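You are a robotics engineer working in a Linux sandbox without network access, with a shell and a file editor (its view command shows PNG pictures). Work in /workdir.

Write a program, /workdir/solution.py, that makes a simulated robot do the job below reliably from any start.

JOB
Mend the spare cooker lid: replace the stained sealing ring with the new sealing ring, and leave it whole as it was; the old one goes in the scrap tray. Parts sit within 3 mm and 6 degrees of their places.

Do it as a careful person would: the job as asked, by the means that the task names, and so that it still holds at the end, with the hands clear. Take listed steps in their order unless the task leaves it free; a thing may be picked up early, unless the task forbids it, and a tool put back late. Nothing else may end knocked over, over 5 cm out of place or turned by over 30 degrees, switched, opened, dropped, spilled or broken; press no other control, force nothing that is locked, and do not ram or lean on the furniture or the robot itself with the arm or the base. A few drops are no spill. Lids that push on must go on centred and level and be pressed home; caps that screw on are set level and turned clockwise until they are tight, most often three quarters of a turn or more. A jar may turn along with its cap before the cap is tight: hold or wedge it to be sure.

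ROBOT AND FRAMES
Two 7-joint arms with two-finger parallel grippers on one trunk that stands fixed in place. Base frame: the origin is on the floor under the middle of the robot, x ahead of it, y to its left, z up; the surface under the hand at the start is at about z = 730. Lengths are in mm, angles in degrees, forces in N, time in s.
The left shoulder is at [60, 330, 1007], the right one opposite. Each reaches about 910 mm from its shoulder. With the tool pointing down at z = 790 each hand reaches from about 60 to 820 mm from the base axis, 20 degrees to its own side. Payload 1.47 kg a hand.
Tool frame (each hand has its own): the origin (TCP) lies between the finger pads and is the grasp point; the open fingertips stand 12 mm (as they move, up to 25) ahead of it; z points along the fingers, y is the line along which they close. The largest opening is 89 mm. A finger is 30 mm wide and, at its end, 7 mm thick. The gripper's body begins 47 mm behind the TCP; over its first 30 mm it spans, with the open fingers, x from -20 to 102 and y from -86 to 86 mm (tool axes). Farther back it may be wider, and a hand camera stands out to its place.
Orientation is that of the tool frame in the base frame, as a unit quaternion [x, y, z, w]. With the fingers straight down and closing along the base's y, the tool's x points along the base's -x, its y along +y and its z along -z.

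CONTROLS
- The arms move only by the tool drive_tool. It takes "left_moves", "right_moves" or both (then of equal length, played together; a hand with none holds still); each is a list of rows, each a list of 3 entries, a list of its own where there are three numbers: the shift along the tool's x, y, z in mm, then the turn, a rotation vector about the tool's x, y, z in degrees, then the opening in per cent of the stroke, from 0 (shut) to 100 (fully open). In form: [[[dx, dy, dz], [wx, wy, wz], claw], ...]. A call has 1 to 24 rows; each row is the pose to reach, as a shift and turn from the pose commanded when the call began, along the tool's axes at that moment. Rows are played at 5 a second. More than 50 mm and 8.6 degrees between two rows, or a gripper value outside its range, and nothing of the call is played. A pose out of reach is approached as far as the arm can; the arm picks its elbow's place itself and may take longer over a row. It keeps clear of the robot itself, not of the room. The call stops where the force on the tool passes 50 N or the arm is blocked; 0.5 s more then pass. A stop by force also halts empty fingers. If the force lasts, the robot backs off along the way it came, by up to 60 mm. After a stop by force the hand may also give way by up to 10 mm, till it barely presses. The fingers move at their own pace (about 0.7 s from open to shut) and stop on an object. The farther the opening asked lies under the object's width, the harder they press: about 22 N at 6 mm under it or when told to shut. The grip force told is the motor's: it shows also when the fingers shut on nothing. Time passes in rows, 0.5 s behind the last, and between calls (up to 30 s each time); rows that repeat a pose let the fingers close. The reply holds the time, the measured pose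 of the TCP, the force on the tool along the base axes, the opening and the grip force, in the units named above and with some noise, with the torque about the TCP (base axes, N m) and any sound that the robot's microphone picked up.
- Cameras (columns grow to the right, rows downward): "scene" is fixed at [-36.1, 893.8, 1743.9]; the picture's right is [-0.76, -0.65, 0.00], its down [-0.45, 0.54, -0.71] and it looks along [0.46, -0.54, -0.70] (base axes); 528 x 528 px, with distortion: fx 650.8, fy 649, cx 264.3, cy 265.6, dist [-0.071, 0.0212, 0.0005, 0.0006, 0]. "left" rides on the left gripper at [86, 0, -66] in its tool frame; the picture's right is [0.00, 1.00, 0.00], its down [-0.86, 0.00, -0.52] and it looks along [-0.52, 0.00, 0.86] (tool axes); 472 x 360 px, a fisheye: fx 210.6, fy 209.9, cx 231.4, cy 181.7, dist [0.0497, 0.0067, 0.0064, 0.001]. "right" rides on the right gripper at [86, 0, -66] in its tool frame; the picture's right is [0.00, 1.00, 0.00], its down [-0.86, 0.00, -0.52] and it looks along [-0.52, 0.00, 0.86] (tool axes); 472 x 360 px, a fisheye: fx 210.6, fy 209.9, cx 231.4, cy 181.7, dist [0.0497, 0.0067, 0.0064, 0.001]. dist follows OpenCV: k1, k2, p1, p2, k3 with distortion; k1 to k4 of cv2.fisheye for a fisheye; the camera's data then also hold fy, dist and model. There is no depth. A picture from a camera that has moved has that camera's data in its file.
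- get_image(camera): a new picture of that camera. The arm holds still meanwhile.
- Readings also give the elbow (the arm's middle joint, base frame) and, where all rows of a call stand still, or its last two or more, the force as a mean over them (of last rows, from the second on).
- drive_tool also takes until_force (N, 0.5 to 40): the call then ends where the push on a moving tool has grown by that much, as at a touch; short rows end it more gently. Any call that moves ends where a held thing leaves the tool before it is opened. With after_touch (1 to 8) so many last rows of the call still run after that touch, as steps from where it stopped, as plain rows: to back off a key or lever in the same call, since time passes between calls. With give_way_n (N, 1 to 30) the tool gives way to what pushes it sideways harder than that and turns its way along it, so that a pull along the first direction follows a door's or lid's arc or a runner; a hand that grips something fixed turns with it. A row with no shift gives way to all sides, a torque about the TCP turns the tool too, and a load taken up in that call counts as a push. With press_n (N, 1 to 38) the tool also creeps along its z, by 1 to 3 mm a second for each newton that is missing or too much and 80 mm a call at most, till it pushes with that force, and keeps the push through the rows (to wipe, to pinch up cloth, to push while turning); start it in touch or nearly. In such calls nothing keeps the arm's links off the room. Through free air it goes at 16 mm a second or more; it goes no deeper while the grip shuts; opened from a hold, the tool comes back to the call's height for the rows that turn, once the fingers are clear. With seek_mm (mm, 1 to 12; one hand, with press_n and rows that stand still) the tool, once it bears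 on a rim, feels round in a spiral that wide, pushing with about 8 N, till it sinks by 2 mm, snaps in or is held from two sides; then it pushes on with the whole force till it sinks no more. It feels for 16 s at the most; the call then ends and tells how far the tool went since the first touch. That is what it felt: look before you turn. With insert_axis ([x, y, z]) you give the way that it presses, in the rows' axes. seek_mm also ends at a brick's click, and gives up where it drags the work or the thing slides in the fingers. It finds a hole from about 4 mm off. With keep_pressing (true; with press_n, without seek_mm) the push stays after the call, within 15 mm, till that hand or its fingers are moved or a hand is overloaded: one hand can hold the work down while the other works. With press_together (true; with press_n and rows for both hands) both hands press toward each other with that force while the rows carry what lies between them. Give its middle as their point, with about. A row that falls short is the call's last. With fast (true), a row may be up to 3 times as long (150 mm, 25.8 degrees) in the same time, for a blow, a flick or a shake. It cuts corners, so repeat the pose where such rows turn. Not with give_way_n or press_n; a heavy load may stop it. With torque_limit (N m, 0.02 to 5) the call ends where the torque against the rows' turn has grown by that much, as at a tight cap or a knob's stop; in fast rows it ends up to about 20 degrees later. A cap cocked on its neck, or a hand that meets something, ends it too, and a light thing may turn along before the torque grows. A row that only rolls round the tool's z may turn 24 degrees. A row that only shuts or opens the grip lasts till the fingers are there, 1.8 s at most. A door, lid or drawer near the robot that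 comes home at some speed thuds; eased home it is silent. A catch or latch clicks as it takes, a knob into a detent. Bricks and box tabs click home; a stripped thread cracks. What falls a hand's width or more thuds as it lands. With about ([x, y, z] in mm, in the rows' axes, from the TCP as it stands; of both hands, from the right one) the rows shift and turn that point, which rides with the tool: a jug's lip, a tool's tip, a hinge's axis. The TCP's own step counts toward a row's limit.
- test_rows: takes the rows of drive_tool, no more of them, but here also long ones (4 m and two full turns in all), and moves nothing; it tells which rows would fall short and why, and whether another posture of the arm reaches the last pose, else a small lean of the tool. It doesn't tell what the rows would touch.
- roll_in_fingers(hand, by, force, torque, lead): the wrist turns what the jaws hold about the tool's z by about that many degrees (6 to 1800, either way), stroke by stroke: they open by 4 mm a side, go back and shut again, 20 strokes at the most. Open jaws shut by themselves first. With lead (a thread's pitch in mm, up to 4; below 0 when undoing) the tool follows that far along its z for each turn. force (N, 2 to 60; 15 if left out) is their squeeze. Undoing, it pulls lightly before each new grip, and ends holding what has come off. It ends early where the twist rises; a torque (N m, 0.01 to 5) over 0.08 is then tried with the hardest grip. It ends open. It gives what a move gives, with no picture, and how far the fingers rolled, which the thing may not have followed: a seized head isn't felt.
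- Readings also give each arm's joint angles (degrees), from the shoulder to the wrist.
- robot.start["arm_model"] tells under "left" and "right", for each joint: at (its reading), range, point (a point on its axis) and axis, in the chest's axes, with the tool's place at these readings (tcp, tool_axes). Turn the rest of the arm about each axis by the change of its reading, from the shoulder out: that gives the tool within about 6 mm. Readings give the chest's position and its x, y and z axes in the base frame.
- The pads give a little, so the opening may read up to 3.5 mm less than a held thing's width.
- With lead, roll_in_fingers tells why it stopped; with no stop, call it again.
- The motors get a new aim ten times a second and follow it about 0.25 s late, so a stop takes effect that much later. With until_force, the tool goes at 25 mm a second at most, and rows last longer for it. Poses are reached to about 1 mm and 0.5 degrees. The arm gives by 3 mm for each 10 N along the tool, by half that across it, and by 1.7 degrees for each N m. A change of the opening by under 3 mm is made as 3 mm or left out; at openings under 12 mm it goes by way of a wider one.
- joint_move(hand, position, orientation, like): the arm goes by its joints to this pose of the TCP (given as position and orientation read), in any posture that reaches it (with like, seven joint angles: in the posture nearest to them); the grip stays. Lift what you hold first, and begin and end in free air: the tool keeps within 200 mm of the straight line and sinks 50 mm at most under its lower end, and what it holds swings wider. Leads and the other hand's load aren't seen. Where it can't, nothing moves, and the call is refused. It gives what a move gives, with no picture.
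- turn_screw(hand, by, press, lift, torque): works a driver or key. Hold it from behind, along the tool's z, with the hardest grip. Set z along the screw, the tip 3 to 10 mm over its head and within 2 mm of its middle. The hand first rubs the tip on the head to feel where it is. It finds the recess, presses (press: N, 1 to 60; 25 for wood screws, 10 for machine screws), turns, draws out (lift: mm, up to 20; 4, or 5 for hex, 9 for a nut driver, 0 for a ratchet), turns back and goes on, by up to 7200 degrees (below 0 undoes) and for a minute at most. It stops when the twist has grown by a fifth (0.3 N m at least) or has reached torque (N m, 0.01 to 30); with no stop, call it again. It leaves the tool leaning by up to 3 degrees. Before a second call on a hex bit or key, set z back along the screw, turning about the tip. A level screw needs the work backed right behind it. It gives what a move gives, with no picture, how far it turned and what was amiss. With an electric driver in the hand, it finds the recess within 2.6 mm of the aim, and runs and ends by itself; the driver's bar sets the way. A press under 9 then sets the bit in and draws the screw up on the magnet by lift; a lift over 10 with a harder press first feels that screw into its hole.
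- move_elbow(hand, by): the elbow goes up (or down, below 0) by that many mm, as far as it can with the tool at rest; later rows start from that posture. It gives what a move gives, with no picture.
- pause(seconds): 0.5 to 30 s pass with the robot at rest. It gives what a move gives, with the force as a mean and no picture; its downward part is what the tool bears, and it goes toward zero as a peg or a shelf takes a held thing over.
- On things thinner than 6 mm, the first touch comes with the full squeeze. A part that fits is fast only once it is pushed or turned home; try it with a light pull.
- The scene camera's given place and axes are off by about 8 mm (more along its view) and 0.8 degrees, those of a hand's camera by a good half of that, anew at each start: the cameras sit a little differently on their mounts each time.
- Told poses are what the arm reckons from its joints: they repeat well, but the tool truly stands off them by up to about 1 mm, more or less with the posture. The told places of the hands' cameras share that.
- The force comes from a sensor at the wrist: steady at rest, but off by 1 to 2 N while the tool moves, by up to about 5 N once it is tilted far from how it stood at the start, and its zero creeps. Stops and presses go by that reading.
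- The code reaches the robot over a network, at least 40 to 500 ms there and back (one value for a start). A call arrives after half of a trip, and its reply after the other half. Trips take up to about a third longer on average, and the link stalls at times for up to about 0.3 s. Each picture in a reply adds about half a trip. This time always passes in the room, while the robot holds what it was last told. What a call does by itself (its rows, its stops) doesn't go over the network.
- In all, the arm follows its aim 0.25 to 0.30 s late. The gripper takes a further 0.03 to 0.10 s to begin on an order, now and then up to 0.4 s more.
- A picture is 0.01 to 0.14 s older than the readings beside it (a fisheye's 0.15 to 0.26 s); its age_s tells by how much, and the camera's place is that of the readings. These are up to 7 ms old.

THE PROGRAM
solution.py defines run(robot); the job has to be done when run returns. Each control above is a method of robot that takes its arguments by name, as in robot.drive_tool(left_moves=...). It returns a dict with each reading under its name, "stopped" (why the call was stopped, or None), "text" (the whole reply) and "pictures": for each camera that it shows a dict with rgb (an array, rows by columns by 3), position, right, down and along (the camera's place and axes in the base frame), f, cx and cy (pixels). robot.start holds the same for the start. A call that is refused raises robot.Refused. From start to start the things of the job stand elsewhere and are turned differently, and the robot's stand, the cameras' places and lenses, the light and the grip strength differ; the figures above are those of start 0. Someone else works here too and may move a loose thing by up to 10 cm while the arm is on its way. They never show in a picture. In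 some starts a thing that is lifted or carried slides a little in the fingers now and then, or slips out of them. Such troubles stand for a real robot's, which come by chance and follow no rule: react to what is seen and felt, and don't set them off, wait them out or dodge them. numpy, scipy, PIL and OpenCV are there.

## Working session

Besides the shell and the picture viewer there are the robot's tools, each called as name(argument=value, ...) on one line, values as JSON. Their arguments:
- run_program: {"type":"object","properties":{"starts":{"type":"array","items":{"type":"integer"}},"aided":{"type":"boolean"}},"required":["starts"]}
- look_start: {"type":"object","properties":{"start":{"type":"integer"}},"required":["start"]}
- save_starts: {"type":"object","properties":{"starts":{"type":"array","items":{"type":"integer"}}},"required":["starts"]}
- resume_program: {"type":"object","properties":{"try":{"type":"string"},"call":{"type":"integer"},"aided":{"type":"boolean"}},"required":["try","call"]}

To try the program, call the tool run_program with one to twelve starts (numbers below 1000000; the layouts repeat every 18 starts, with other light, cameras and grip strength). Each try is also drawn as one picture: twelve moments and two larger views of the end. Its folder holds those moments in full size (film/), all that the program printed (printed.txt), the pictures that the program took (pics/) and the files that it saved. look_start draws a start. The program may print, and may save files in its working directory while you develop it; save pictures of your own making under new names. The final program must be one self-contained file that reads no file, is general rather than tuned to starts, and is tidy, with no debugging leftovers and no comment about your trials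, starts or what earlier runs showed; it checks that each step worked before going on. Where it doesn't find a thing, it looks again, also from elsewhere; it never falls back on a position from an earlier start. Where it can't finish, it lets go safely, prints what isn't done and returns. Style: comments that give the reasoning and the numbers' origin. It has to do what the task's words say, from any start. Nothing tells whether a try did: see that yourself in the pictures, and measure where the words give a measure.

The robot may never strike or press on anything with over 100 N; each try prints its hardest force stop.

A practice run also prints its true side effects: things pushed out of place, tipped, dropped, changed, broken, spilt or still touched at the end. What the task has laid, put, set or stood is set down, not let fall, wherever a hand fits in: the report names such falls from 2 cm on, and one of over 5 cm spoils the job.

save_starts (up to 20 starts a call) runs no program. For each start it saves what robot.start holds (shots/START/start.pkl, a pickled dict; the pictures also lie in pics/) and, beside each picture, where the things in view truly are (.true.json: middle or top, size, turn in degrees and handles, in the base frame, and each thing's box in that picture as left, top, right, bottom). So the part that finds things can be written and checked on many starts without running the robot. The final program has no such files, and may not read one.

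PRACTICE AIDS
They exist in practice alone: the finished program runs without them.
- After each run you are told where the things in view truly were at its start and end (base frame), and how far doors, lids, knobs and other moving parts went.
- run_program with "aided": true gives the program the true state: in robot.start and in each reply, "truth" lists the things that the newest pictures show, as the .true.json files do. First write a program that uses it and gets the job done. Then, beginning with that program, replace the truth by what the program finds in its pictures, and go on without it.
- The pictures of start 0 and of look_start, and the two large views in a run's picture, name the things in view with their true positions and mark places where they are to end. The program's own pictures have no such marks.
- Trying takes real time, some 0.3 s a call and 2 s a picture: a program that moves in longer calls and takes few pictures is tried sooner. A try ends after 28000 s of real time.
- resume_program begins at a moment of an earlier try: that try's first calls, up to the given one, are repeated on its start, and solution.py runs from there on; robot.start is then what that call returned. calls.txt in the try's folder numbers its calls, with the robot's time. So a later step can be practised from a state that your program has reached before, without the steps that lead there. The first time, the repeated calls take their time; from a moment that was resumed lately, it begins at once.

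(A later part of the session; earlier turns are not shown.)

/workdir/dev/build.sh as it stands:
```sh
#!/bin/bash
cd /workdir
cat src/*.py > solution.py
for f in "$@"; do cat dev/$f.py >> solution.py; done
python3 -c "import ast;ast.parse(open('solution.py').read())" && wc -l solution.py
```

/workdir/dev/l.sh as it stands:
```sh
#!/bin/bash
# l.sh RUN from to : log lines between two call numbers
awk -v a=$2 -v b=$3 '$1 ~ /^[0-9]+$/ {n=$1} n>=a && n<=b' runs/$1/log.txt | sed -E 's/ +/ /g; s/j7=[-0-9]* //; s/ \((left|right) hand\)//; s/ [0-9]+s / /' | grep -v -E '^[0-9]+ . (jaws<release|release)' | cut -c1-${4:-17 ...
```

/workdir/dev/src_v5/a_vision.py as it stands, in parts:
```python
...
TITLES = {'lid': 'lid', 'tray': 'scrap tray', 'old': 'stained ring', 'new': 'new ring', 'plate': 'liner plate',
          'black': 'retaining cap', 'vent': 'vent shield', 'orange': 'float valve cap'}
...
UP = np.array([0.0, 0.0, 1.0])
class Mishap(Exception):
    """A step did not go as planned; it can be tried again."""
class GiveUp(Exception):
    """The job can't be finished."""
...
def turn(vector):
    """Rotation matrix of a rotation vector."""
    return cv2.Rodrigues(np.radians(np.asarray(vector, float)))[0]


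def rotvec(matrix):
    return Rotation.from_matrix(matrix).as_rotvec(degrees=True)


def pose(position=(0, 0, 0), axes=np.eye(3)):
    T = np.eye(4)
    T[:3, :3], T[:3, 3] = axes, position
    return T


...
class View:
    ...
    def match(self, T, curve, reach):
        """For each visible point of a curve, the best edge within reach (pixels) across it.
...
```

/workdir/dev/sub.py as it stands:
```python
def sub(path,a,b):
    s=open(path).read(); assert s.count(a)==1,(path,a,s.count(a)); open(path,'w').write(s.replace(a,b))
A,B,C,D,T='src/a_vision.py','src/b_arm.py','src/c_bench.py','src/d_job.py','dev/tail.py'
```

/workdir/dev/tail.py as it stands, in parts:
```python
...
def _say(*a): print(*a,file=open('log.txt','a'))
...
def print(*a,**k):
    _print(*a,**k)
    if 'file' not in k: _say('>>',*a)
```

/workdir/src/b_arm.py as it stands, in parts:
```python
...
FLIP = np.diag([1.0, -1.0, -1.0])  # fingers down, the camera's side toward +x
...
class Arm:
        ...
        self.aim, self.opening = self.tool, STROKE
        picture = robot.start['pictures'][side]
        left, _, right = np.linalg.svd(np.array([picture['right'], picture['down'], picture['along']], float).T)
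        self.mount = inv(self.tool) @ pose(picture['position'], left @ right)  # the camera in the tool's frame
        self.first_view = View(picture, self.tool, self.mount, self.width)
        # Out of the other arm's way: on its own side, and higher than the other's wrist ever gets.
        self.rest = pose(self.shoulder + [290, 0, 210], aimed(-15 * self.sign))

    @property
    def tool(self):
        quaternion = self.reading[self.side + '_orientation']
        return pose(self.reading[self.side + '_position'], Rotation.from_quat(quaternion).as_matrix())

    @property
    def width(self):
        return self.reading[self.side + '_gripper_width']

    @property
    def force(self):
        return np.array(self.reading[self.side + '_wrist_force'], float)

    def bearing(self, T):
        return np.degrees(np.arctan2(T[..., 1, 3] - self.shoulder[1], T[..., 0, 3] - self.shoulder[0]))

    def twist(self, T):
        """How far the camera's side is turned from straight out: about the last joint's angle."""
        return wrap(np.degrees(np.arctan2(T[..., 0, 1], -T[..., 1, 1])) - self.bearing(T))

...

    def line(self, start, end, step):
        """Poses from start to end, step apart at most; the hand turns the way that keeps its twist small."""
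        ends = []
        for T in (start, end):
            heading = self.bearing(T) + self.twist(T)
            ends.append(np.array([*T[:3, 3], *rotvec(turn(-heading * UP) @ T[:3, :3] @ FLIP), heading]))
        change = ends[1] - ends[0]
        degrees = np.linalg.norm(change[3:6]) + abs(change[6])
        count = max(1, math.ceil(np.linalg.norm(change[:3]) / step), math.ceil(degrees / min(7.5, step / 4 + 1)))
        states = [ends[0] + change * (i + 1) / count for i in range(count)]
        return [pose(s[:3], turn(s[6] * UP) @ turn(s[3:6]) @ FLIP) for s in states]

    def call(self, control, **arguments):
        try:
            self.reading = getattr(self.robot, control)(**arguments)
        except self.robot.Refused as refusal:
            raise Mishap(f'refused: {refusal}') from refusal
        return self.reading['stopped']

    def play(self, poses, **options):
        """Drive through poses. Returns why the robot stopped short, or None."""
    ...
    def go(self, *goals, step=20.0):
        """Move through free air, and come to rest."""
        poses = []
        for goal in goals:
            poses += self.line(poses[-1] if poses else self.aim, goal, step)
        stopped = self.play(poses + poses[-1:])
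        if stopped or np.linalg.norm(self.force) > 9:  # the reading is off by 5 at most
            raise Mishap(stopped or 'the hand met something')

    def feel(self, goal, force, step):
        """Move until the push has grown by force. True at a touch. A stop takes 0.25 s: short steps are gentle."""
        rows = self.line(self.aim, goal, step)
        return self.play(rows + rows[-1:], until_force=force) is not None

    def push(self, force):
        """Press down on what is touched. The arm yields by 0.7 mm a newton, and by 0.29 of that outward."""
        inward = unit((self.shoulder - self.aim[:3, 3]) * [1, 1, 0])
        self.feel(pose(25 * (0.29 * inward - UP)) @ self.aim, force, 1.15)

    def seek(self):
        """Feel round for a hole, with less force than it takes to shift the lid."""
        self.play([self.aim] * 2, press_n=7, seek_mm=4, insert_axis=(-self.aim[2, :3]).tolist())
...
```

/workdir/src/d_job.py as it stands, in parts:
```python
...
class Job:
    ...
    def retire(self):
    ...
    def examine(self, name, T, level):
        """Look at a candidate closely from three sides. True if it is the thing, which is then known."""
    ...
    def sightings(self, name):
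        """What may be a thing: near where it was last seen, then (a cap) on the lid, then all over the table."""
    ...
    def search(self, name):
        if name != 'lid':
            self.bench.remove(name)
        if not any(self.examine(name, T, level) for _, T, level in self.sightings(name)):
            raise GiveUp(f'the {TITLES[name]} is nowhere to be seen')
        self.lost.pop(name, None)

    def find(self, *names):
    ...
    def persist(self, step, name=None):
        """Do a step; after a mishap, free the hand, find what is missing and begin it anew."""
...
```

View /workdir/runs/029_start9/film.png

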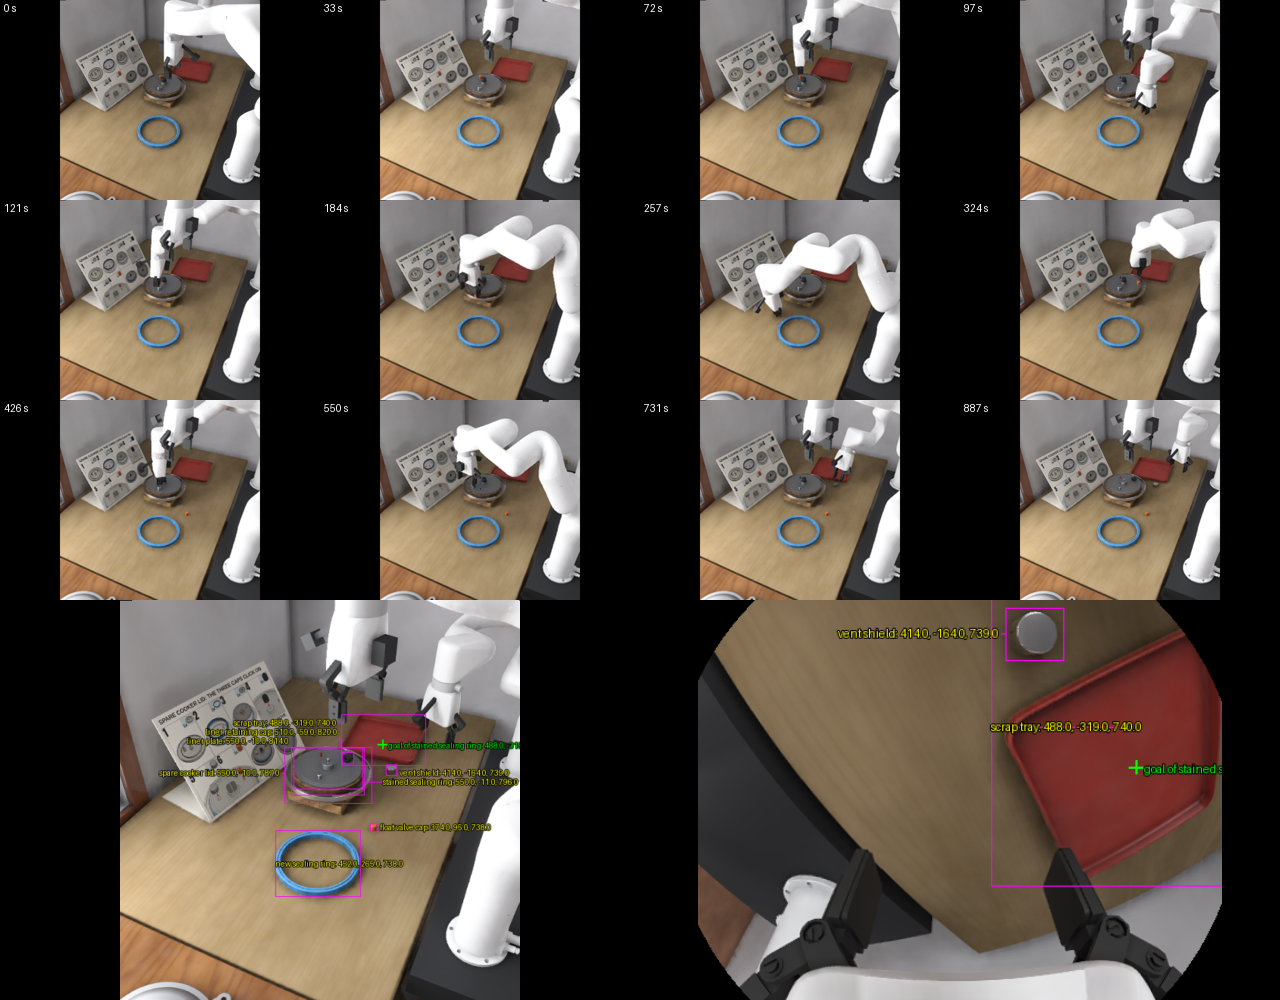

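```bash
cd /workdir && grep -l ELBOW runs/*/log.txt | tr '\n' ' '; echo; grep -h -B1 -A2 ELBOW runs/*/log.txt | sed -E 's/ +/ /g; s/ \((left|right) hand\)//' | cut -c1-210 | head -70; grep -n -i "elbow" dev/src_v[1-4]/*.py | cut -c1-200 | head -20
```

```text
runs/023_start0/log.txt runs/023_start13/log.txt runs/023_start2/log.txt runs/023_start7/log.txt 
5 16s r travel<peek p=619.5,8.3,900.9 f=0.1,0.2,0.2 w=88.8 t=0 j7=-82 ey=-255 sp=53 
6 17s r travel<peek p=619.4,8.2,901.2 f=0.5,-0.1,0.2 w=88.8 t=0 j7=-85 ey=-243 sp=38 ELBOW right hand out of reach, approached as far as the arm can: row 1 
7 pic peek<calibrate<survey 
 mount q=0.94 86.7,2.6,-69.1 err=1.0,-0.9,0.0 dyaw=0.1 tilt=0.0/0
--
14 32s r travel<retire p=350.1,-329.5,1217.7 f=-0.1,-0.1,-0.1 w=88.8 t=0 j7=-1 ey=-405 sp=75 
15 33s r travel<retire p=350.4,-329.6,1218.0 f=0.0,0.1,-0.3 w=88.8 t=0 j7=-8 ey=-372 sp=42 ELBOW right hand out of reach, approached as far as the arm can: row 1 
16 35s r unwind<retire p=350.2,-329.6,1217.3 f=0.0,0.2,0.1 w=88.8 t=0 j7=-14 ey=-333 sp=3 J=[1.3, -27.9, -0.8, 101.0, -0.3, 107.0, -14.5]
17 38s l travel<peek p=583.2,49.4,959.7 f=-0.5,-0.4,0.1 w=88.8 t=0 j7=5 ey=271 sp=24 
--
25 52s l travel<peek p=618.4,74.3,901.1 f=0.0,-0.3,0.1 w=88.8 t=0 j7=-83 ey=295 sp=52 
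26 53s l travel<peek p=618.4,74.0,901.3 f=0.0,-0.4,0.0 w=88.8 t=0 j7=-86 ey=282 sp=38 ELBOW left hand out of reach, approached as far as the arm can: row 1 
27 pic peek<calibrate<survey 
 mount q=0.84 82.8,-3.1,-59.8 err=0.3,0.1,0.0 dyaw=0.1 tilt=0.0/0
--
84 189s l travel<set_down p=440.6,-120.5,783.5 f=-0.4,-0.7,0.3 w=13.2 t=20 j7=-30 ey=239 sp=63 orange:440,-119,756/-149/154
85 190s l travel<set_down p=440.3,-120.6,783.7 f=-0.3,-0.6,0.2 w=13.2 t=20 j7=-38 ey=224 sp=41 ELBOW left hand out of reach, approached as far as the arm can: row 1 
86 193s l feel<set_down p=440.1,-120.8,768.5 f=-0.3,-0.6,0.8 w=13.2 t=20 j7=-38 ey=221 sp=45 row 13: TOUCH orange:439,-120,741/-149/154
87 194s l jaws<withdraw p=440.1,-120.8,768.5 f=-0.2,-0.8,0.3 w=24.8 t=20 j7=-38 ey=221 sp=45 orange:440,-124,738/-147/180
--
117 246s r travel<set_down p=409.2,70.0,808.9 f=-0.1,-1.2,0.6 w=13.2 t=38 j7=126 ey=-257 sp=58 orange:416,79,790/-55/132
118 246s r travel<set_down p=409.1,69.8,808.9 f=-0.1,-1.3,0.3 w=13.2 t=38 j7=126 ey=-257 sp=57 ELBOW right hand out of reach, approached as far as the arm can: row 1 
119 248s r travel<set_down p=407.1,88.2,808.0 f=0.1,-1.1,0.3 w=13.2 t=42 j7=131 ey=-278 sp=90 orange:413,99,790/-46/128
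120 249s r travel<set_down p=406.6,88.5,808.1 f=0.2,-1.4,0.8 w=13.2 t=42 j7=152 ey=-256 sp=63 ELBOW right hand out of reach, approached as far as the arm can: row 1 orange:412,100,790/-46/128
121 250s r travel<set_down p=404.1,105.8,808.7 f=0.3,-1.6,0.5 w=13.2 t=46 j7=143 ey=-282 sp=101 orange:409,119,791/-38/124
122 251s r travel<set_down p=403.9,105.6,808.5 f=0.4,-1.3,0.4 w=13.2 t=46 j7=143 ey=-282 sp=101 ELBOW right hand out of reach, approached as far as the arm can: row 1 
123 252s r travel<set_down p=399.6,123.7,808.1 f=0.4,-2.0,0.9 w=13.2 t=51 j7=129 ey=-317 sp=150 orange:403,139,792/-29/119
124 253s r travel<set_down p=399.5,123.9,808.4 f=0.5,-1.9,0.9 w=13.2 t=51 j7=129 ey=-317 sp=150 ELBOW right hand out of reach, approached as far as the arm can: row 1 orange:403,139,792/-28/119
125 255s r travel<set_down p=396.3,142.0,809.0 f=0.6,-1.9,0.8 w=13.2 t=55 j7=114 ey=-338 sp=182 orange:399,158,794/-20/115
126 256s r travel<set_down p=396.2,141.9,808.8 f=0.4,-1.9,0.6 w=13.2 t=55 j7=114 ey=-338 sp=182 ELBOW right hand out of reach, approached as far as the arm can: row 1 orange:398,158,794/-20/115
127 257s r travel<set_down p=397.7,141.7,773.8 f=0.6,-2.3,0.7 w=13.2 t=55 j7=103 ey=-344 sp=196 orange:399,158,759/-20/115
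128 258s r travel<set_down p=397.6,141.8,774.0 f=0.5,-2.2,0.9 w=13.2 t=55 j7=103 ey=-344 sp=196 ELBOW right hand out of reach, approached as far as the arm can: row 1 
129 261s r feel<set_down p=397.4,141.5,756.8 f=0.9,-2.2,1.5 w=13.2 t=55 j7=75 ey=-370 sp=223 row 15: TOUCH orange:399,158,742/-20/115
130 263s r jaws<withdraw p=397.3,141.5,756.9 f=0.5,-2.0,1.0 w=24.8 t=55 j7=75 ey=-370 sp=223 orange:398,154,738/-9/87
131 264s r withdraw<release p=395.9,134.8,761.8 f=1.0,-1.8,1.0 w=24.8 t=55 j7=75 ey=-377 sp=225 
132 265s r withdraw<release p=396.1,135.0,762.1 f=0.9,-2.1,1.0 w=24.8 t=55 j7=101 ey=-352 sp=202 ELBOW right hand out of reach, approached as far as the arm can: row 1 
133 266s r withdraw<release p=395.6,129.8,764.2 f=0.8,-2.1,0.8 w=24.8 t=55 j7=100 ey=-357 sp=204 
134 267s r withdraw<release p=395.5,129.8,764.1 f=0.8,-2.2,0.9 w=24.8 t=55 j7=100 ey=-357 sp=204 ELBOW right hand out of reach, approached as far as the arm can: row 1 
135 268s r withdraw<release p=392.4,113.5,775.9 f=0.7,-2.0,0.7 w=24.8 t=55 j7=97 ey=-374 sp=209 
136 269s r withdraw<release p=391.7,114.1,776.5 f=0.8,-2.0,0.8 w=24.8 t=55 j7=104 ey=-368 sp=203 ELBOW right hand out of reach, approached as far as the arm can: row 1 
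137 270s r travel<retire p=391.9,113.7,806.4 f=1.0,-1.8,0.9 w=24.8 t=55 j7=100 ey=-372 sp=201 
138 272s r travel<retire p=392.3,113.7,806.4 f=0.7,-2.2,0.7 w=24.8 t=55 j7=104 ey=-369 sp=197 ELBOW right hand out of reach, approached as far as the arm can: row 1 
139 273s r travel<retire p=389.4,88.2,830.6 f=0.4,-2.0,0.6 w=88.8 t=52 j7=102 ey=-380 sp=187 
140 274s r travel<retire p=389.5,88.1,830.6 f=0.9,-1.9,0.4 w=88.8 t=52 j7=107 ey=-376 sp=183 ELBOW right hand out of reach, approached as far as the arm can: row 1 
141 275s r travel<retire p=384.6,35.3,879.0 f=0.6,-1.7,0.5 w=88.8 t=45 j7=112 ey=-371 sp=126 
142 276s r travel<retire p=384.8,35.9,879.6 f=0.6,-1.3,0.5 w=88.8 t=45 j7=140 ey=-360 sp=114 ELBOW right hand out of reach, approached as far as the arm can: row 1 
143 278s r travel<retire p=378.9,-17.2,927.1 f=0.2,-1.3,0.6 w=88.8 t=39 j7=130 ey=-348 sp=53 
144 279s r travel<retire p=378.9,-17.1,927.2 f=0.3,-1.1,0.4 w=88.8 t=39 j7=130 ey=-348 sp=53 ELBOW right hand out of reach, approached as far as the arm can: row 1 
145 280s r travel<retire p=374.9,-68.7,975.6 f=0.2,-0.9,0.4 w=88.8 t=32 j7=160 ey=-356 sp=37 
146 281s r travel<retire p=369.4,-120.8,1024.3 f=-0.1,-0.9,0.1 w=88.8 t=26 j7=164 ey=-351 sp=18 
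--
11 29s l travel<peek p=620.0,22.8,900.4 f=0.0,0.1,0.3 w=88.7 t=0 j7=-82 ey=273 sp=56 
12 30s l travel<peek p=620.1,22.5,900.7 f=-0.1,0.0,0.1 w=88.7 t=0 j7=-85 ey=261 sp=42 ELBOW left hand out of reach, approached as far as the arm can: row 1 
13 pic peek<calibrate<survey 
 mount q=0.83 82.9,1.4,-66.2 err=-0.3,-0.2,0.0 dyaw=0.3 tilt=0.0/0
--
18 45s r travel<peek p=617.0,-44.0,901.5 f=0.1,0.1,0.3 w=88.7 t=0 j7=-83 ey=-284 sp=55 
19 46s r travel<peek p=617.0,-44.0,901.7 f=0.2,-0.1,0.2 w=88.7 t=0 j7=-86 ey=-270 sp=38 ELBOW right hand out of reach, approached as far as the arm can: row 1 
20 pic peek<calibrate<survey 
 mount q=0.91 90.0,0.0,-74.3 err=0.1,0.3,0.0 dyaw=0.2 tilt=0.0/0
--
60 121s r travel p=513.2,71.2,872.0 f=0.0,0.3,0.5 w=14.4 t=35 j7=-31 ey=-299 sp=67 orange:519,82,854/-60/35
61 123s r travel p=513.4,71.2,872.2 f=-0.1,0.3,0.3 w=14.4 t=35 j7=-45 ey=-282 sp=46 ELBOW right hand out of reach, approached as far as the arm can: row 1 
62 124s r travel p=523.3,56.7,887.7 f=-0.1,0.4,0.4 w=14.4 t=41 j7=-61 ey=-328 sp=82 orange:529,70,871/-53/42
63 126s r travel p=523.4,57.2,888.5 f=-0.2,0.5,0.3 w=14.4 t=41 j7=-88 ey=-277 sp=21 ELBOW right hand out of reach, approached as far as the arm can: row 1 
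64 127s r travel p=529.2,49.6,895.3 f=0.0,0.5,0.4 w=14.4 t=45 j7=-99 ey=-288 sp=25 orange:534,64,879/-50/45
65 129s r jaws p=529.1,49.6,895.2 f=0.0,0.4,0.4 w=26.5 t=45 j7=-99 ey=-288 sp=25 orange:520,63,804/24/63
--
71 138s r travel<retire p=439.5,-140.6,1056.0 f=0.0,0.5,0.2 w=88.7 t=22 j7=-36 ey=-303 sp=62 
72 140s r travel<retire p=439.8,-140.1,1056.4 f=0.1,0.3,0.4 w=88.7 t=22 j7=-26 ey=-350 sp=13 ELBOW right hand out of reach, approached as far as the arm can: row 1 
dev/src_v1/b_arm.py:69:        """Cost of tool poses. Near full stretch or twist the elbow swings out, and a wall may stand there."""
dev/src_v1/b_arm.py:132:        """Bring back an elbow that has drifted outward: there may be a wall."""
dev/src_v1/b_arm.py:133:        if self.sign * (self.reading[self.side + '_elbow'][1] - self.shoulder[1]) > 45:
dev/src_v1/b_arm.py:134:            self.call('move_elbow', hand=self.side, by=60)
dev/src_v1/b_arm.py:144:        """Go to rest by the joints, so that the elbow is up and the last joint in the middle of its range."""
dev/src_v2/b_arm.py:69:        """Cost of tool poses. Far out, close in or twisted far, the elbow swings aside, where a wall may stand."""
dev/src_v2/b_arm.py:148:        """Go to rest by the joints, so that the elbow is up and the last joint in the middle of its range."""
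dev/src_v2/b_arm.py:152:                      like=[0, -28, 0, 101, 0, 107, -14])  # by the arm model, the posture with the elbow on top
dev/src_v3/b_arm.py:69:        """Cost of tool poses. Far out, close in or twisted far, the elbow swings aside, where a wall may stand."""
dev/src_v3/b_arm.py:148:        """Go to rest by the joints, so that the elbow is up and the last joint in the middle of its range."""
dev/src_v3/b_arm.py:152:                      like=[0, -28, 0, 101, 0, 107, -14])  # by the arm model, the posture with the elbow on top
dev/src_v4/b_arm.py:73:        """Cost of tool poses. Far out, close in or twisted far, the elbow swings aside, where a wall may stand."""
dev/src_v4/b_arm.py:78:        # the elbow the other way, so the fingers must point to the arm's own side.
dev/src_v4/b_arm.py:155:        """Go to rest by the joints, so that the elbow is up and the last joint in the middle of its range."""
dev/src_v4/b_arm.py:159:                      like=[0, -28, 0, 101, 0, 107, -14])  # by the arm model, the posture with the elbow on top
dev/src_v4/d_job.py:198:        """Go to a pose. A hand that leans far drags the elbow about, so it leans and rights itself on the spot."""
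```

```bash
cd /workdir && python3 - <<'E'
import re,glob,collections
# the outward elbow offset by arm, over the normal and the harsh runs
for pat in ('026','027','028','029','025'):
    w=collections.defaultdict(list)
    for r in sorted(glob.glob(f'runs/{pat}_*')):
        prev={}
        for l in open(r+'/log.txt'):
            m=re.match(r'(\d+) \d+s ([lr]) (\S+) p=([-\d.,]+) .* ey=(-?\d+) sp=(\d+)',l)
            if m:
                s=m[2]; o=abs(int(m[5]))-330; w[s].append((o,int(m[6]),o-prev.get(s,0),r[9:],m[1],m[3],m[4])); prev[s]=o
    for s in 'rl':
        print(pat,s,len(w[s]),'>40',sum(x[0]>40 for x in w[s]),'>60',sum(x[0]>60 for x in w[s]),'top',[x for x in sorted(w[s])[-3:]],'max step',max(x[2] for x in w[s]))
E
```

```text
026 r 1168 >40 3 >60 0 top [(50, 50, 190, 'start28', '13', 'hop<travel', '350.0,-329.7,1217.8'), (50, 51, 191, 'start30', '13', 'hop<travel', '349.8,-330.3,1216.5'), (51, 51, 192, 'start21', '13', 'hop<travel', '349.0,-329.5,1217.2')] max step 192
026 l 946 >40 1 >60 0 top [(34, 10, 0, 'start29', '124', 'take<fit_on', '638.9,394.7,777.0'), (34, 10, 1, 'start29', '122', 'feel<take', '638.7,394.6,765.0'), (42, 42, 85, 'start28', '97', 'hop<travel', '349.2,330.0,1216.3')] max step 141
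027 r 1085 >40 31 >60 0 top [(56, 53, 0, 'start43', '107', 'hop<travel', '687.4,-336.5,802.6'), (56, 53, 111, 'start43', '106', 'hop<travel', '687.4,-336.4,802.4'), (56, 55, 1, 'start43', '110', 'feel<set_down', '687.5,-331.3,769.5')] max step 192
027 l 1068 >40 6 >60 4 top [(63, 1, -1, 'start33', '128', 'take<fit_on', '613.9,506.0,776.9'), (64, 1, 3, 'start33', '126', 'feel<take', '613.2,505.9,764.8'), (64, 2, 0, 'start33', '127', 'jaws<take', '613.3,505.8,765.0')] max step 141
028 r 398 >40 20 >60 2 top [(60, 113, -1, 'start0', '196', 'take', '638.6,-83.4,845.2'), (61, 112, 58, 'start0', '194', 'hop<travel', '641.3,-89.1,855.1'), (100, 100, 112, 'start2', '470', 'hop<travel', '351.4,-329.6,1217.1')] max step 196
028 l 677 >40 42 >60 33 top [(133, 87, 96, 'start17', '375', 'hop<travel', '647.0,467.4,806.9'), (139, 118, 129, 'start0', '393', 'hop<travel', '538.1,412.1,809.2'), (150, 129, 98, 'start0', '399', 'hop<travel', '554.0,409.7,809.1')] max step 218
029 r 674 >40 27 >60 21 top [(223, 202, 0, 'start9', '340', 'feel<retire', '311.3,-246.3,847.8'), (223, 209, 1, 'start9', '339', 'hop<travel', '305.5,-239.0,815.9'), (224, 214, 23, 'start9', '308', 'hop<travel', '302.6,-228.4,808.7')] max step 206
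029 l 511 >40 16 >60 7 top [(66, 68, 1, 'start9', '84', 'withdraw<release', '614.4,224.6,794.0'), (68, 68, 186, 'start15', '286', 'hop<travel', '348.6,330.4,1216.1'), (77, 77, 168, 'start5', '226', 'hop<travel', '349.6,330.1,1217.2')] max step 186
025 r 875 >40 11 >60 10 top [(72, 49, -1, 'start5', '163', 'set_down<scrap', '703.8,-392.2,803.6'), (73, 50, 0, 'start5', '162', 'feel<set_down', '704.0,-392.3,784.0'), (73, 50, 2, 'start5', '161', 'set_down<scrap', '703.5,-392.6,792.7')] max step 192
025 l 378 >40 0 >60 0 top [(36, 29, 0, 'start8', '139', 'jaws<take', '577.2,351.4,765.3'), (36, 29, 0, 'start8', '140', 'take<fit_on', '576.8,350.5,776.9'), (36, 29, 2, 'start8', '138', 'feel<take', '577.2,351.3,765.3')] max step 176
```

```bash
cd /workdir && python3 - <<'E'
exec(open('dev/sub.py').read())
sub(B,'''    def bearing(self, T):
''','''    @property
    def leeway(self):
        """How much farther aside the elbow may go: to 100 past the shoulder, or as far as the hand is."""
        bound = max(self.sign * self.shoulder[1] + 100, self.sign * self.tool[1, 3] - 10)
        return bound - self.sign * self.reading[self.side + '_elbow'][1]

    def bearing(self, T):
''')
sub(B,'''        """Move through free air, and come to rest."""
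        poses = []
        for goal in goals:
            poses += self.line(poses[-1] if poses else self.aim, goal, step)
        stopped = self.play(poses + poses[-1:])
        if stopped or np.linalg.norm(self.force) > 9:  # the reading is off by 5 at most
            raise Mishap(stopped or 'the hand met something')
''','''        """Move through free air, and come to rest.

        The arm swings its elbow as it likes, by up to 0.3 of a row's length, and doesn't mind the walls. So no
        more rows are played at a time than the leeway allows, and an elbow that nears its bound is lifted back."""
        poses = []
        for goal in goals:
            poses += self.line(poses[-1] if poses else self.aim, goal, step)
        while poses:
            before = self.leeway
            count = max(2, int(before / (0.3 * step)))
            batch, poses = poses[:count], poses[count:]
            stopped = self.play(batch if poses else batch + batch[-1:])
            if stopped or np.linalg.norm(self.force) > 9:  # the reading is off by 5 at most
                raise Mishap(stopped or 'the hand met something')
            if self.leeway < min(30, before - 3):
                self.call('move_elbow', hand=self.side, by=60)
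                self.aim = self.tool
                if self.leeway < min(0, before - 3):
                    raise Mishap('the elbow swings out too far')
''')
sub(D,'''        if not any(self.examine(name, T, level) for _, T, level in self.sightings(name)):
            raise GiveUp(f'the {TITLES[name]} is nowhere to be seen')
        self.lost.pop(name, None)
''','''        for _, T, level in self.sightings(name):
            with contextlib.suppress(Mishap):  # a candidate that the arm can't get near is passed over
                if self.examine(name, T, level):
                    self.lost.pop(name, None)
                    return
        raise GiveUp(f'the {TITLES[name]} is nowhere to be seen')
''')
E
cat > dev/elbow.py <<'E'

# ---- send the arms to examine awkward places, to see where the elbows go
def run(robot):
    job=Job(robot); b=job.bench
    job.persist(job.survey); L=b.loose['lid'][:3,3]
    for p in ((176,-425),(250,-300),(300,-450),(230,-120),(420,L[1]-540),(700,L[1]-540),(260,-380),(330,-200),(200,420),(300,560),(600,600),(250,100),(200,-330)):
        _say('>> examine',p)
        try: job.examine('black',pose([*p,b.table]),b.table)
        except Mishap as e: print(p,e)
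    job.retire()
E
dev/build.sh tail elbow
```

```text
1643 solution.py
```

run_program(starts=[9,15], aided=true)

```text
start 9: the program ran to its end; ended at 217 s after 112 calls; force stops 0; side effects: pressed on wall window with the arm or base; picture: runs/030_start9/film.png
truly, at the start (base frame, mm): new sealing ring middle [452.0, 265.0, 738.0], turned -103.0 degrees; liner plate middle [550.0, -10.0, 814.0], turned -90.0 degrees; liner retaining cap middle [550.0, -10.0, 833.0], turned -90.0 degrees; vent shield middle [550.0, 46.0, 817.0], turned -90.0 degrees; float valve cap middle [590.0, -50.0, 815.0], turned -90.0 degrees; stained sealing ring middle [550.0, -10.0, 796.0], turned -90.0 degrees; scrap top [488.0, -319.0, 734.0], turned -84.0 degrees; spare cooker lid middle [550.0, -10.0, 787.0], turned -90.0 degrees; scrap tray middle [488.0, -319.0, 740.0], turned -84.0 degrees
truly, at the end (base frame, mm): new sealing ring middle [452.0, 265.0, 738.0], turned -103.0 degrees; liner plate middle [550.0, -10.0, 814.0], turned -90.0 degrees; liner retaining cap middle [550.0, -10.0, 833.0], turned -90.0 degrees; vent shield middle [550.0, 46.0, 817.0], turned -90.0 degrees; float valve cap middle [590.0, -50.0, 815.0], turned -90.0 degrees; stained sealing ring middle [550.0, -10.0, 796.0], turned -90.0 degrees; scrap top [488.0, -319.0, 734.0], turned -84.0 degrees
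(230, -120) stopped in row 8 (right hand): the arm was blocked (forearm on something outside); the commanded pose is now the measured one
(420, np.float64(-550.254212661206)) stopped in row 2 (right hand): the arm was blocked (forearm on something outside); the commanded pose is now the measured one
(700, np.float64(-550.254212661206)) stopped in row 2 (right hand): the arm was blocked (forearm on something outside); the commanded pose is now the measured one
(260, -380) stopped in row 2 (right hand): the arm was blocked (forearm on something outside); the commanded pose is now the measured one
(330, -200) stopped in row 2 (right hand): the arm was blocked (forearm on something outside); the commanded pose is now the measured one
(200, 420) stopped in row 2 (right hand): the arm was blocked (forearm on something outside); the commanded pose is now the measured one
(300, 560) stopped in row 2 (right hand): the arm was blocked (forearm on something outside); the commanded pose is now the measured one
(600, 600) stopped in row 2 (right hand): the arm was blocked (forearm on something outside); the commanded pose is now the measured one
(250, 100) stopped in row 2 (right hand): the arm was blocked (forearm on something outside); the commanded pose is now the measured one

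start 15: the program ran to its end; ended at 332 s after 193 calls; force stops 0; side effects: none; picture: runs/030_start15/film.png
truly, at the start (base frame, mm): new sealing ring middle [614.0, 411.0, 738.0], turned 104.0 degrees; liner plate middle [700.0, 90.0, 814.0], turned -90.0 degrees; liner retaining cap middle [700.0, 90.0, 833.0], turned -90.0 degrees; vent shield middle [700.0, 146.0, 817.0], turned -90.0 degrees; float valve cap middle [740.0, 50.0, 815.0], turned -90.0 degrees; stained sealing ring middle [700.0, 90.0, 796.0], turned -90.0 degrees; scrap top [712.0, -200.0, 734.0], turned -80.0 degrees; spare cooker lid middle [700.0, 90.0, 787.0], turned -90.0 degrees; scrap tray middle [712.0, -200.0, 740.0], turned -80.0 degrees
truly, at the end (base frame, mm): new sealing ring middle [614.0, 411.0, 738.0], turned 104.0 degrees; liner plate middle [700.0, 90.0, 814.0], turned -90.0 degrees; liner retaining cap middle [700.0, 90.0, 833.0], turned -90.0 degrees; vent shield middle [700.0, 146.0, 817.0], turned -90.0 degrees; float valve cap middle [740.0, 50.0, 815.0], turned -90.0 degrees; stained sealing ring middle [700.0, 90.0, 796.0], turned -90.0 degrees; scrap top [712.0, -200.0, 734.0], turned -80.0 degrees
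```

```bash
cd /workdir && dev/l.sh 030_start9 30 100 210 | grep -v -E 'pic peek|recognise' | sed -E 's/f=[-0-9.,]* w=[0-9.]* //'; echo; dev/l.sh 030_start15 30 200 140 | grep -v -E 'pic peek|recognise' | sed -E 's/f=[-0-9.,]* w=[0-9.]* //; s/hop<travel//' | grep -v ' l ' | head -80
```

```text
30 r hop<travel p=530.8,21.6,901.4 t=0 ey=-232 sp=8 
 mount q=0.91 89.1,-4.1,-66.9 err=0.9,-0.3,0.0 dyaw=0.2 tilt=0.0/0
32 r hop<travel p=550.4,-9.8,881.8 t=0 ey=-258 sp=30 
33 r feel_top<survey p=551.0,-10.2,873.7 t=0 ey=-257 sp=31 
34 r feel<feel_top p=550.5,-10.4,868.4 t=0 ey=-257 sp=31 row 8: TOUCH 
 top black 843.60 
 mount q=0.91 86.8,-2.7,-69.0 err=0.5,-0.1,0.6 dyaw=-0.0 tilt=0.0/0
 mount q=0.91 89.1,-4.1,-67.6 err=0.9,-0.3,0.6 dyaw=0.2 tilt=0.0/0
>> examine (176, -425)
35 r hop<travel p=550.5,-10.6,894.3 t=0 ey=-260 sp=30 
36 r hop<travel p=280.2,-188.8,864.9 t=0 ey=-350 sp=54 
37 r hop<travel p=280.8,-188.3,806.4 t=0 ey=-332 sp=40 
39 r hop<travel p=289.4,-199.8,805.0 t=0 ey=-346 sp=18 
40 r hop<travel p=295.4,-205.3,804.6 t=0 ey=-353 sp=5 
42 r hop<travel p=305.4,-238.3,805.0 t=0 ey=-367 sp=15 
43 r hop<travel p=315.6,-272.3,804.7 t=0 ey=-379 sp=35 
44 r hop<travel p=314.9,-271.4,804.7 t=0 ey=-379 sp=35 
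>> examine (250, -300)
46 r hop<travel p=310.0,-258.2,804.5 t=0 ey=-371 sp=23 
47 r hop<travel p=301.6,-239.9,804.3 t=0 ey=-361 sp=7 
48 r hop<travel p=292.0,-217.6,805.6 t=0 ey=-349 sp=13 
49 r hop<travel p=280.4,-190.5,805.0 t=0 ey=-334 sp=37 
50 r hop<travel p=276.9,-181.9,804.9 t=0 ey=-329 sp=45 
52 r hop<travel p=285.0,-198.5,804.5 t=0 ey=-345 sp=21 
53 r hop<travel p=288.5,-207.1,804.7 t=0 ey=-355 sp=9 
55 r hop<travel p=301.6,-236.2,804.4 t=0 ey=-370 sp=17 
56 r hop<travel p=314.5,-263.3,804.6 t=0 ey=-381 sp=36 
57 r hop<travel p=314.8,-264.5,804.4 t=0 ey=-381 sp=36 
>> examine (300, -450)
59 r hop<travel p=313.6,-279.6,804.2 t=0 ey=-374 sp=31 
60 r hop<travel p=313.0,-300.7,804.6 t=0 ey=-363 sp=24 
61 r hop<travel p=312.8,-326.4,804.6 t=0 ey=-346 sp=15 
62 r hop<travel p=311.3,-362.6,804.4 t=0 ey=-322 sp=2 
63 r hop<travel p=309.7,-403.4,805.2 t=0 ey=-298 sp=14 
65 r hop<travel p=313.4,-326.1,804.7 t=0 ey=-327 sp=5 
66 r hop<travel p=315.4,-279.7,804.1 t=0 ey=-345 sp=2 
68 r hop<travel p=269.6,-485.0,804.8 t=0 ey=-348 sp=72 
69 r hop<travel p=268.6,-485.4,804.4 t=0 ey=-348 sp=73 
>> examine (230, -120)
71 r hop<travel p=232.3,-314.8,806.8 t=1 ey=-574 sp=228 row 8: the arm was blocked (forearm on something outside) the right forearm leant on something, up to 60 N hardest press of base, 
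>> (230, -120) stopped in row 8: the arm was blocked (forearm on something outside); the commanded pose is now the measured one
>> examine (420, np.float64(-550.254212661206))
72 r hop<travel p=246.8,-328.7,807.3 t=1 ey=-576 sp=245 hardest press of base, trunk or arm so far: 60 N stops so far: 1 
73 r hop<travel p=268.3,-338.3,805.8 t=1 ey=-583 sp=261 row 2: the arm was blocked (forearm on something outside) the right forearm leant on something, up to 47 N hardest press of base, tr
>> (420, np.float64(-550.254212661206)) stopped in row 2: the arm was blocked (forearm on something outside); the commanded pose is now the measured one
>> examine (700, np.float64(-550.254212661206))
74 r hop<travel p=267.2,-334.1,805.1 t=2 ey=-583 sp=261 row 2: the arm was blocked (forearm on something outside) the right forearm leant on something, up to 57 N hardest press of base, tr
>> (700, np.float64(-550.254212661206)) stopped in row 2: the arm was blocked (forearm on something outside); the commanded pose is now the measured one
>> examine (260, -380)
75 r hop<travel p=267.7,-330.6,805.9 t=3 ey=-582 sp=260 row 2: the arm was blocked (forearm on something outside) the right forearm leant on something, up to 56 N hardest press of base, tr
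>> (260, -380) stopped in row 2: the arm was blocked (forearm on something outside); the commanded pose is now the measured one
>> examine (330, -200)
76 r hop<travel p=268.5,-326.6,805.5 t=4 ey=-582 sp=260 row 2: the arm was blocked (forearm on something outside) the right forearm leant on something, up to 74 N hardest press of base, t
>> (330, -200) stopped in row 2: the arm was blocked (forearm on something outside); the commanded pose is now the measured one
>> examine (200, 420)
77 r hop<travel p=267.4,-325.3,807.1 t=4 ey=-580 sp=258 row 2: the arm was blocked (forearm on something outside) the right forearm leant on something, up to 43 N hardest press of base, t
78 r feel<retire p=267.3,-322.3,817.2 t=5 ey=-577 sp=255 row 5: the arm was blocked (forearm on something outside) the right forearm leant on something, up to 57 N hardest press of base, t
>> (200, 420) stopped in row 2: the arm was blocked (forearm on something outside); the commanded pose is now the measured one
>> examine (300, 560)
79 r hop<travel p=265.8,-320.0,819.2 t=5 ey=-575 sp=253 row 2: the arm was blocked (forearm on something outside) the right forearm leant on something, up to 51 N hardest press of base, tru
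80 r feel<retire p=267.3,-320.8,829.9 t=5 ey=-557 sp=236 row 5: the arm was blocked (forearm on something outside) the right forearm leant on something, up to 55 N hardest press of base, t
>> (300, 560) stopped in row 2: the arm was blocked (forearm on something outside); the commanded pose is now the measured one
>> examine (600, 600)
81 r hop<travel p=274.8,-322.4,861.4 t=5 ey=-562 sp=241 row 2: the arm was blocked (forearm on something outside) the right forearm leant on something, up to 18 N hardest press of base, tr
82 r feel<retire p=275.8,-323.9,868.4 t=5 ey=-552 sp=233 row 4: the arm was blocked (forearm on something outside) the right forearm leant on something, up to 56 N hardest press of base, t
>> (600, 600) stopped in row 2: the arm was blocked (forearm on something outside); the commanded pose is now the measured one
>> examine (250, 100)
83 r hop<travel p=283.9,-327.1,903.9 t=5 ey=-544 sp=226 row 2: the arm was blocked (forearm on something outside) the right forearm leant on something, up to 45 N hardest press of base, tru
84 r feel<retire p=300.9,-328.0,981.9 t=5 ey=-547 sp=227 hardest press of base, trunk or arm so far: 69 N stops so far: 12 
>> (250, 100) stopped in row 2: the arm was blocked (forearm on something outside); the commanded pose is now the measured one
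>> examine (200, -330)
85 r hop<travel p=295.9,-305.6,957.1 t=4 ey=-538 sp=204 hardest press of base, trunk or arm so far: 69 N stops so far: 12 
86 r hop<travel p=285.9,-260.2,905.2 t=3 ey=-523 sp=156 hardest press of base, trunk or arm so far: 69 N stops so far: 12 
87 r hop<travel p=276.3,-215.2,855.7 t=1 ey=-488 sp=104 hardest press of base, trunk or arm so far: 69 N stops so far: 12 
88 r hop<travel p=267.0,-170.9,804.4 t=0 ey=-414 sp=55 hardest press of base, trunk or arm so far: 69 N stops so far: 12 
89 r hop<travel p=267.4,-169.4,804.5 t=0 ey=-413 sp=55 hardest press of base, trunk or arm so far: 69 N stops so far: 12 
91 r hop<travel p=268.2,-172.5,804.1 t=0 ey=-416 sp=59 hardest press of base, trunk or arm so far: 69 N stops so far: 12 
92 r hop<travel p=268.1,-172.5,804.1 t=0 ey=-393 sp=29 ELBOW right hand out of reach, approached as far as the arm can: row 1 hardest press of base, trunk or arm so far: 69 N stops so far:
93 r hop<travel p=272.6,-179.0,804.9 t=0 ey=-401 sp=39 hardest press of base, trunk or arm so far: 69 N stops so far: 12 
94 r hop<travel p=272.8,-178.9,805.0 t=0 ey=-401 sp=39 ELBOW right hand out of reach, approached as far as the arm can: row 1 hardest press of base, trunk or arm so far: 69 N stops so far:
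95 r hop<travel p=276.4,-183.9,805.1 t=0 ey=-406 sp=46 hardest press of base, trunk or arm so far: 69 N stops so far: 12 
96 r hop<travel p=276.4,-183.9,805.0 t=0 ey=-405 sp=45 ELBOW right hand out of reach, approached as far as the arm can: row 1 hardest press of base, trunk or arm so far: 69 N stops so far
97 r hop<travel p=278.2,-190.0,804.2 t=0 ey=-409 sp=51 hardest press of base, trunk or arm so far: 69 N stops so far: 12 
98 r hop<travel p=278.0,-190.0,804.2 t=1 ey=-369 sp=3 ELBOW right hand out of reach, approached as far as the arm can: row 1 hardest press of base, trunk or arm so far: 69 N stops so far: 1
99 r hop<travel p=283.4,-197.1,804.6 t=0 ey=-377 sp=14 hardest press of base, trunk or arm so far: 69 N stops so far: 12 

 mount q=0.92 88.3,-4.8,-67.5 err=0.5,-0.1,0.0 dyaw=0.1 tilt=0.0/0
 mount q=0.91 88.2,-5.3,-67.3 err=0.2,-0.3,0.0 dyaw=0.4 tilt=0.0/0
 mount q=0.90 88.6,-4.8,-67.2 err=0.4,-0.0,0.0 dyaw=0.1 tilt=0.0/0
 mount q=0.90 88.4,-5.0,-67.2 err=0.3,-0.0,0.0 dyaw=0.0 tilt=0.0/0
 top black 843.44 
 mount q=0.79 83.6,0.7,-62.2 err=-0.1,-0.5,0.4 dyaw=0.2 tilt=0.0/0
 mount q=0.90 88.4,-5.0,-67.7 err=0.2,-0.0,0.4 dyaw=0.0 tilt=0.0/0
>> examine (176, -425)
45 r  p=321.1,-263.8,992.0 t=0 ey=-305 sp=64 
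46 r  p=296.8,-208.3,804.3 t=0 ey=-290 sp=75 
48 r  p=303.4,-231.8,804.5 t=0 ey=-319 sp=37 
49 r  p=304.2,-234.0,804.7 t=0 ey=-321 sp=34 
51 r  p=320.1,-282.5,804.8 t=0 ey=-340 sp=1 
52 r  p=324.2,-294.5,804.6 t=0 ey=-345 sp=7 
>> examine (250, -300)
54 r  p=310.8,-264.6,804.2 t=0 ey=-327 sp=20 
55 r  p=295.1,-224.8,804.9 t=0 ey=-310 sp=54 
56 r  p=282.4,-195.0,804.3 t=0 ey=-295 sp=82 
58 r  p=292.3,-220.3,804.4 t=0 ey=-324 sp=40 
59 r  p=294.3,-223.2,804.4 t=0 ey=-323 sp=40 
61 r  p=308.7,-263.0,804.0 t=0 ey=-340 sp=8 
62 r  p=315.2,-279.3,804.0 t=0 ey=-346 sp=3 
>> examine (300, -450)
64 r  p=315.8,-300.2,804.3 t=0 ey=-333 sp=5 
65 r  p=315.4,-332.8,804.2 t=0 ey=-308 sp=21 
66 r  p=315.4,-373.9,804.8 t=0 ey=-275 sp=44 
67 r  p=315.8,-386.2,804.9 t=0 ey=-266 sp=51 
69 r  p=320.8,-336.5,804.7 t=0 ey=-302 sp=27 
70 r  p=321.1,-328.1,804.8 t=0 ey=-308 sp=22 
72 r  p=330.9,-398.4,804.9 t=0 ey=-333 sp=14 
73 r  p=331.0,-406.4,804.5 t=0 ey=-336 sp=18 
>> examine (230, -120)
75 r  p=264.9,-264.9,803.9 t=1 ey=-330 sp=43 
76 r  p=186.9,-100.6,804.3 t=0 ey=-332 sp=112 
78 r  p=219.5,-124.7,804.3 t=0 ey=-337 sp=75 
79 r  p=233.0,-136.0,804.4 t=0 ey=-341 sp=59 
81 r  p=246.5,-147.7,803.8 t=0 ey=-350 sp=35 
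82 r  p=257.9,-157.5,804.6 t=0 ey=-358 sp=18 
>> examine (420, np.float64(-450.0024647214624))
84 r  p=285.9,-196.9,804.3 t=0 ey=-345 sp=20 
85 r  p=325.1,-252.2,804.5 t=0 ey=-319 sp=25 
86 r  p=374.4,-323.0,804.7 t=0 ey=-311 sp=19 
87 r  p=424.7,-393.8,804.5 t=0 ey=-336 sp=2 
88 r  p=424.6,-393.5,804.4 t=0 ey=-336 sp=2 
90 r  p=405.5,-393.8,804.7 t=0 ey=-329 sp=6 
91 r  p=389.8,-393.7,804.3 t=0 ey=-326 sp=7 
93 r  p=416.3,-403.5,804.5 t=0 ey=-337 sp=1 
94 r  p=432.1,-408.5,804.5 t=0 ey=-342 sp=1 
>> examine (700, np.float64(-450.0024647214624))
96 r  p=506.5,-401.6,804.1 t=0 ey=-357 sp=10 
97 r  p=580.1,-394.0,804.8 t=0 ey=-353 sp=4 
98 r  p=654.3,-387.4,804.1 t=0 ey=-338 sp=12 
99 r  p=691.3,-383.9,805.1 t=0 ey=-329 sp=21 
101 r  p=661.0,-391.5,804.1 t=0 ey=-350 sp=2 
102 r  p=644.2,-395.9,804.9 t=0 ey=-362 sp=9 
104 r  p=653.7,-400.0,804.9 t=0 ey=-375 sp=21 
105 r  p=662.6,-403.3,804.7 t=0 ey=-389 sp=33 
106 r  p=669.1,-406.6,804.2 t=0 ey=-403 sp=45 
107 r  p=669.1,-406.7,804.3 t=0 ey=-367 sp=9 ELBOW right hand out of reach, approached as far as the arm can:
108 r  p=669.6,-405.1,804.3 t=0 ey=-366 sp=9 
>> examine (260, -380)
110 r  p=592.3,-373.3,804.3 t=0 ey=-342 sp=1 
111 r  p=458.8,-314.7,804.2 t=0 ey=-325 sp=2 
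112 r  p=304.9,-248.6,804.0 t=0 ey=-336 sp=17 
113 r  p=306.2,-247.9,805.0 t=0 ey=-337 sp=15 
115 r  p=308.0,-256.4,805.1 t=0 ey=-352 sp=3 
116 r  p=308.6,-262.8,804.2 t=0 ey=-365 sp=17 
118 r  p=312.7,-293.1,804.3 t=0 ey=-380 sp=40 
119 r  p=316.6,-322.4,804.3 t=0 ey=-391 sp=59 
120 r  p=319.0,-337.7,804.4 t=0 ey=-396 sp=68 
>> examine (330, -200)
122 r  p=317.4,-328.2,804.4 t=0 ey=-393 sp=63 
123 r  p=314.5,-299.6,804.1 t=0 ey=-382 sp=44 
124 r  p=310.8,-270.3,804.3 t=0 ey=-373 sp=28 
125 r  p=307.4,-231.4,804.4 t=0 ey=-357 sp=6 
126 r  p=300.6,-174.0,804.5 t=0 ey=-334 sp=17 
127 r  p=299.0,-164.6,804.3 t=0 ey=-331 sp=20 
129 r  p=296.7,-195.4,804.3 t=0 ey=-355 sp=0 
130 r  p=294.6,-213.3,804.6 t=0 ey=-370 sp=13 
132 r  p=308.3,-223.2,804.4 t=0 ey=-371 sp=22 
```

```bash
cd /workdir && python3 - <<'E'
exec(open('dev/sub.py').read())
s=open(B).read()
a=s.index('    @property\n    def leeway'); b=s.index('    def bearing(self, T):')
s=s[:a]+'''    def leeway(self, goal):
        """How much farther aside the elbow may go on the way to a goal: 100 past the shoulder, or as the hand does."""
        hand = min(self.sign * T[1, 3] for T in (self.tool, goal))
        return max(self.sign * self.shoulder[1] + 100, hand - 10) - self.sign * self.reading[self.side + '_elbow'][1]

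'''+s[b:]
a=s.index('    def line(self'); b=s.index('    def call(self')
s=s[:a]+'''    def line(self, start, end, step):
        """Poses from start to end, step apart at most.

        The way curves round the shoulder, since a wrist that passes near it flings the elbow about, and the hand
        turns the way that keeps its twist small."""
        ends = []
        for T in (start, end):
            radius, heading = np.linalg.norm(T[:2, 3] - self.shoulder[:2]), self.bearing(T) + self.twist(T)
            lean = rotvec(turn(-heading * UP) @ T[:3, :3] @ FLIP)
            ends.append(np.array([radius, T[2, 3], self.bearing(T), heading, *lean]))
        change = ends[1] - ends[0]
        length = math.hypot(*change[:2], math.radians(change[2]) * max(ends[0][0], ends[1][0]))
        degrees = abs(change[3]) + np.linalg.norm(change[4:])
        count = max(1, math.ceil(length / step), math.ceil(degrees / min(7.5, step / 4 + 1)))
        return [pose([*self.shoulder[:2], z] + turn(bearing * UP)[:, 0] * r, turn(heading * UP) @ turn(lean) @ FLIP)
                for r, z, bearing, heading, *lean in np.linspace(*ends, count + 1)[1:]]

'''+s[b:]
a=s.index('        while poses:\n'); b=s.index('    def feel(self')
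s=s[:a]+'''        while poses:
            if self.leeway(goals[-1]) < 0.75 * step:
                self.call('move_elbow', hand=self.side, by=150)
                self.aim = self.tool
            before = self.leeway(goals[-1])
            count = max(2, int(before / (0.3 * step)))
            batch, poses = poses[:count], poses[count:]
            stopped = self.play(batch if poses else batch + batch[-1:])
            if stopped or np.linalg.norm(self.force) > 9:  # the reading is off by 5 at most
                raise Mishap(stopped or 'the hand met something')
            if self.leeway(goals[-1]) < min(0, before) - 10:
                raise Mishap('the elbow swings out too far')

'''+s[b:]
open(B,'w').write(s)
E
sed -i 's/(200,-330)):/(200,-330),(260,-480),(240,-20),(240,-470),(620,-300),(230,-100),(230,-440)):/' dev/elbow.py; dev/build.sh tail elbow; awk 'length>120' src/*.py
```

```text
1647 solution.py
```

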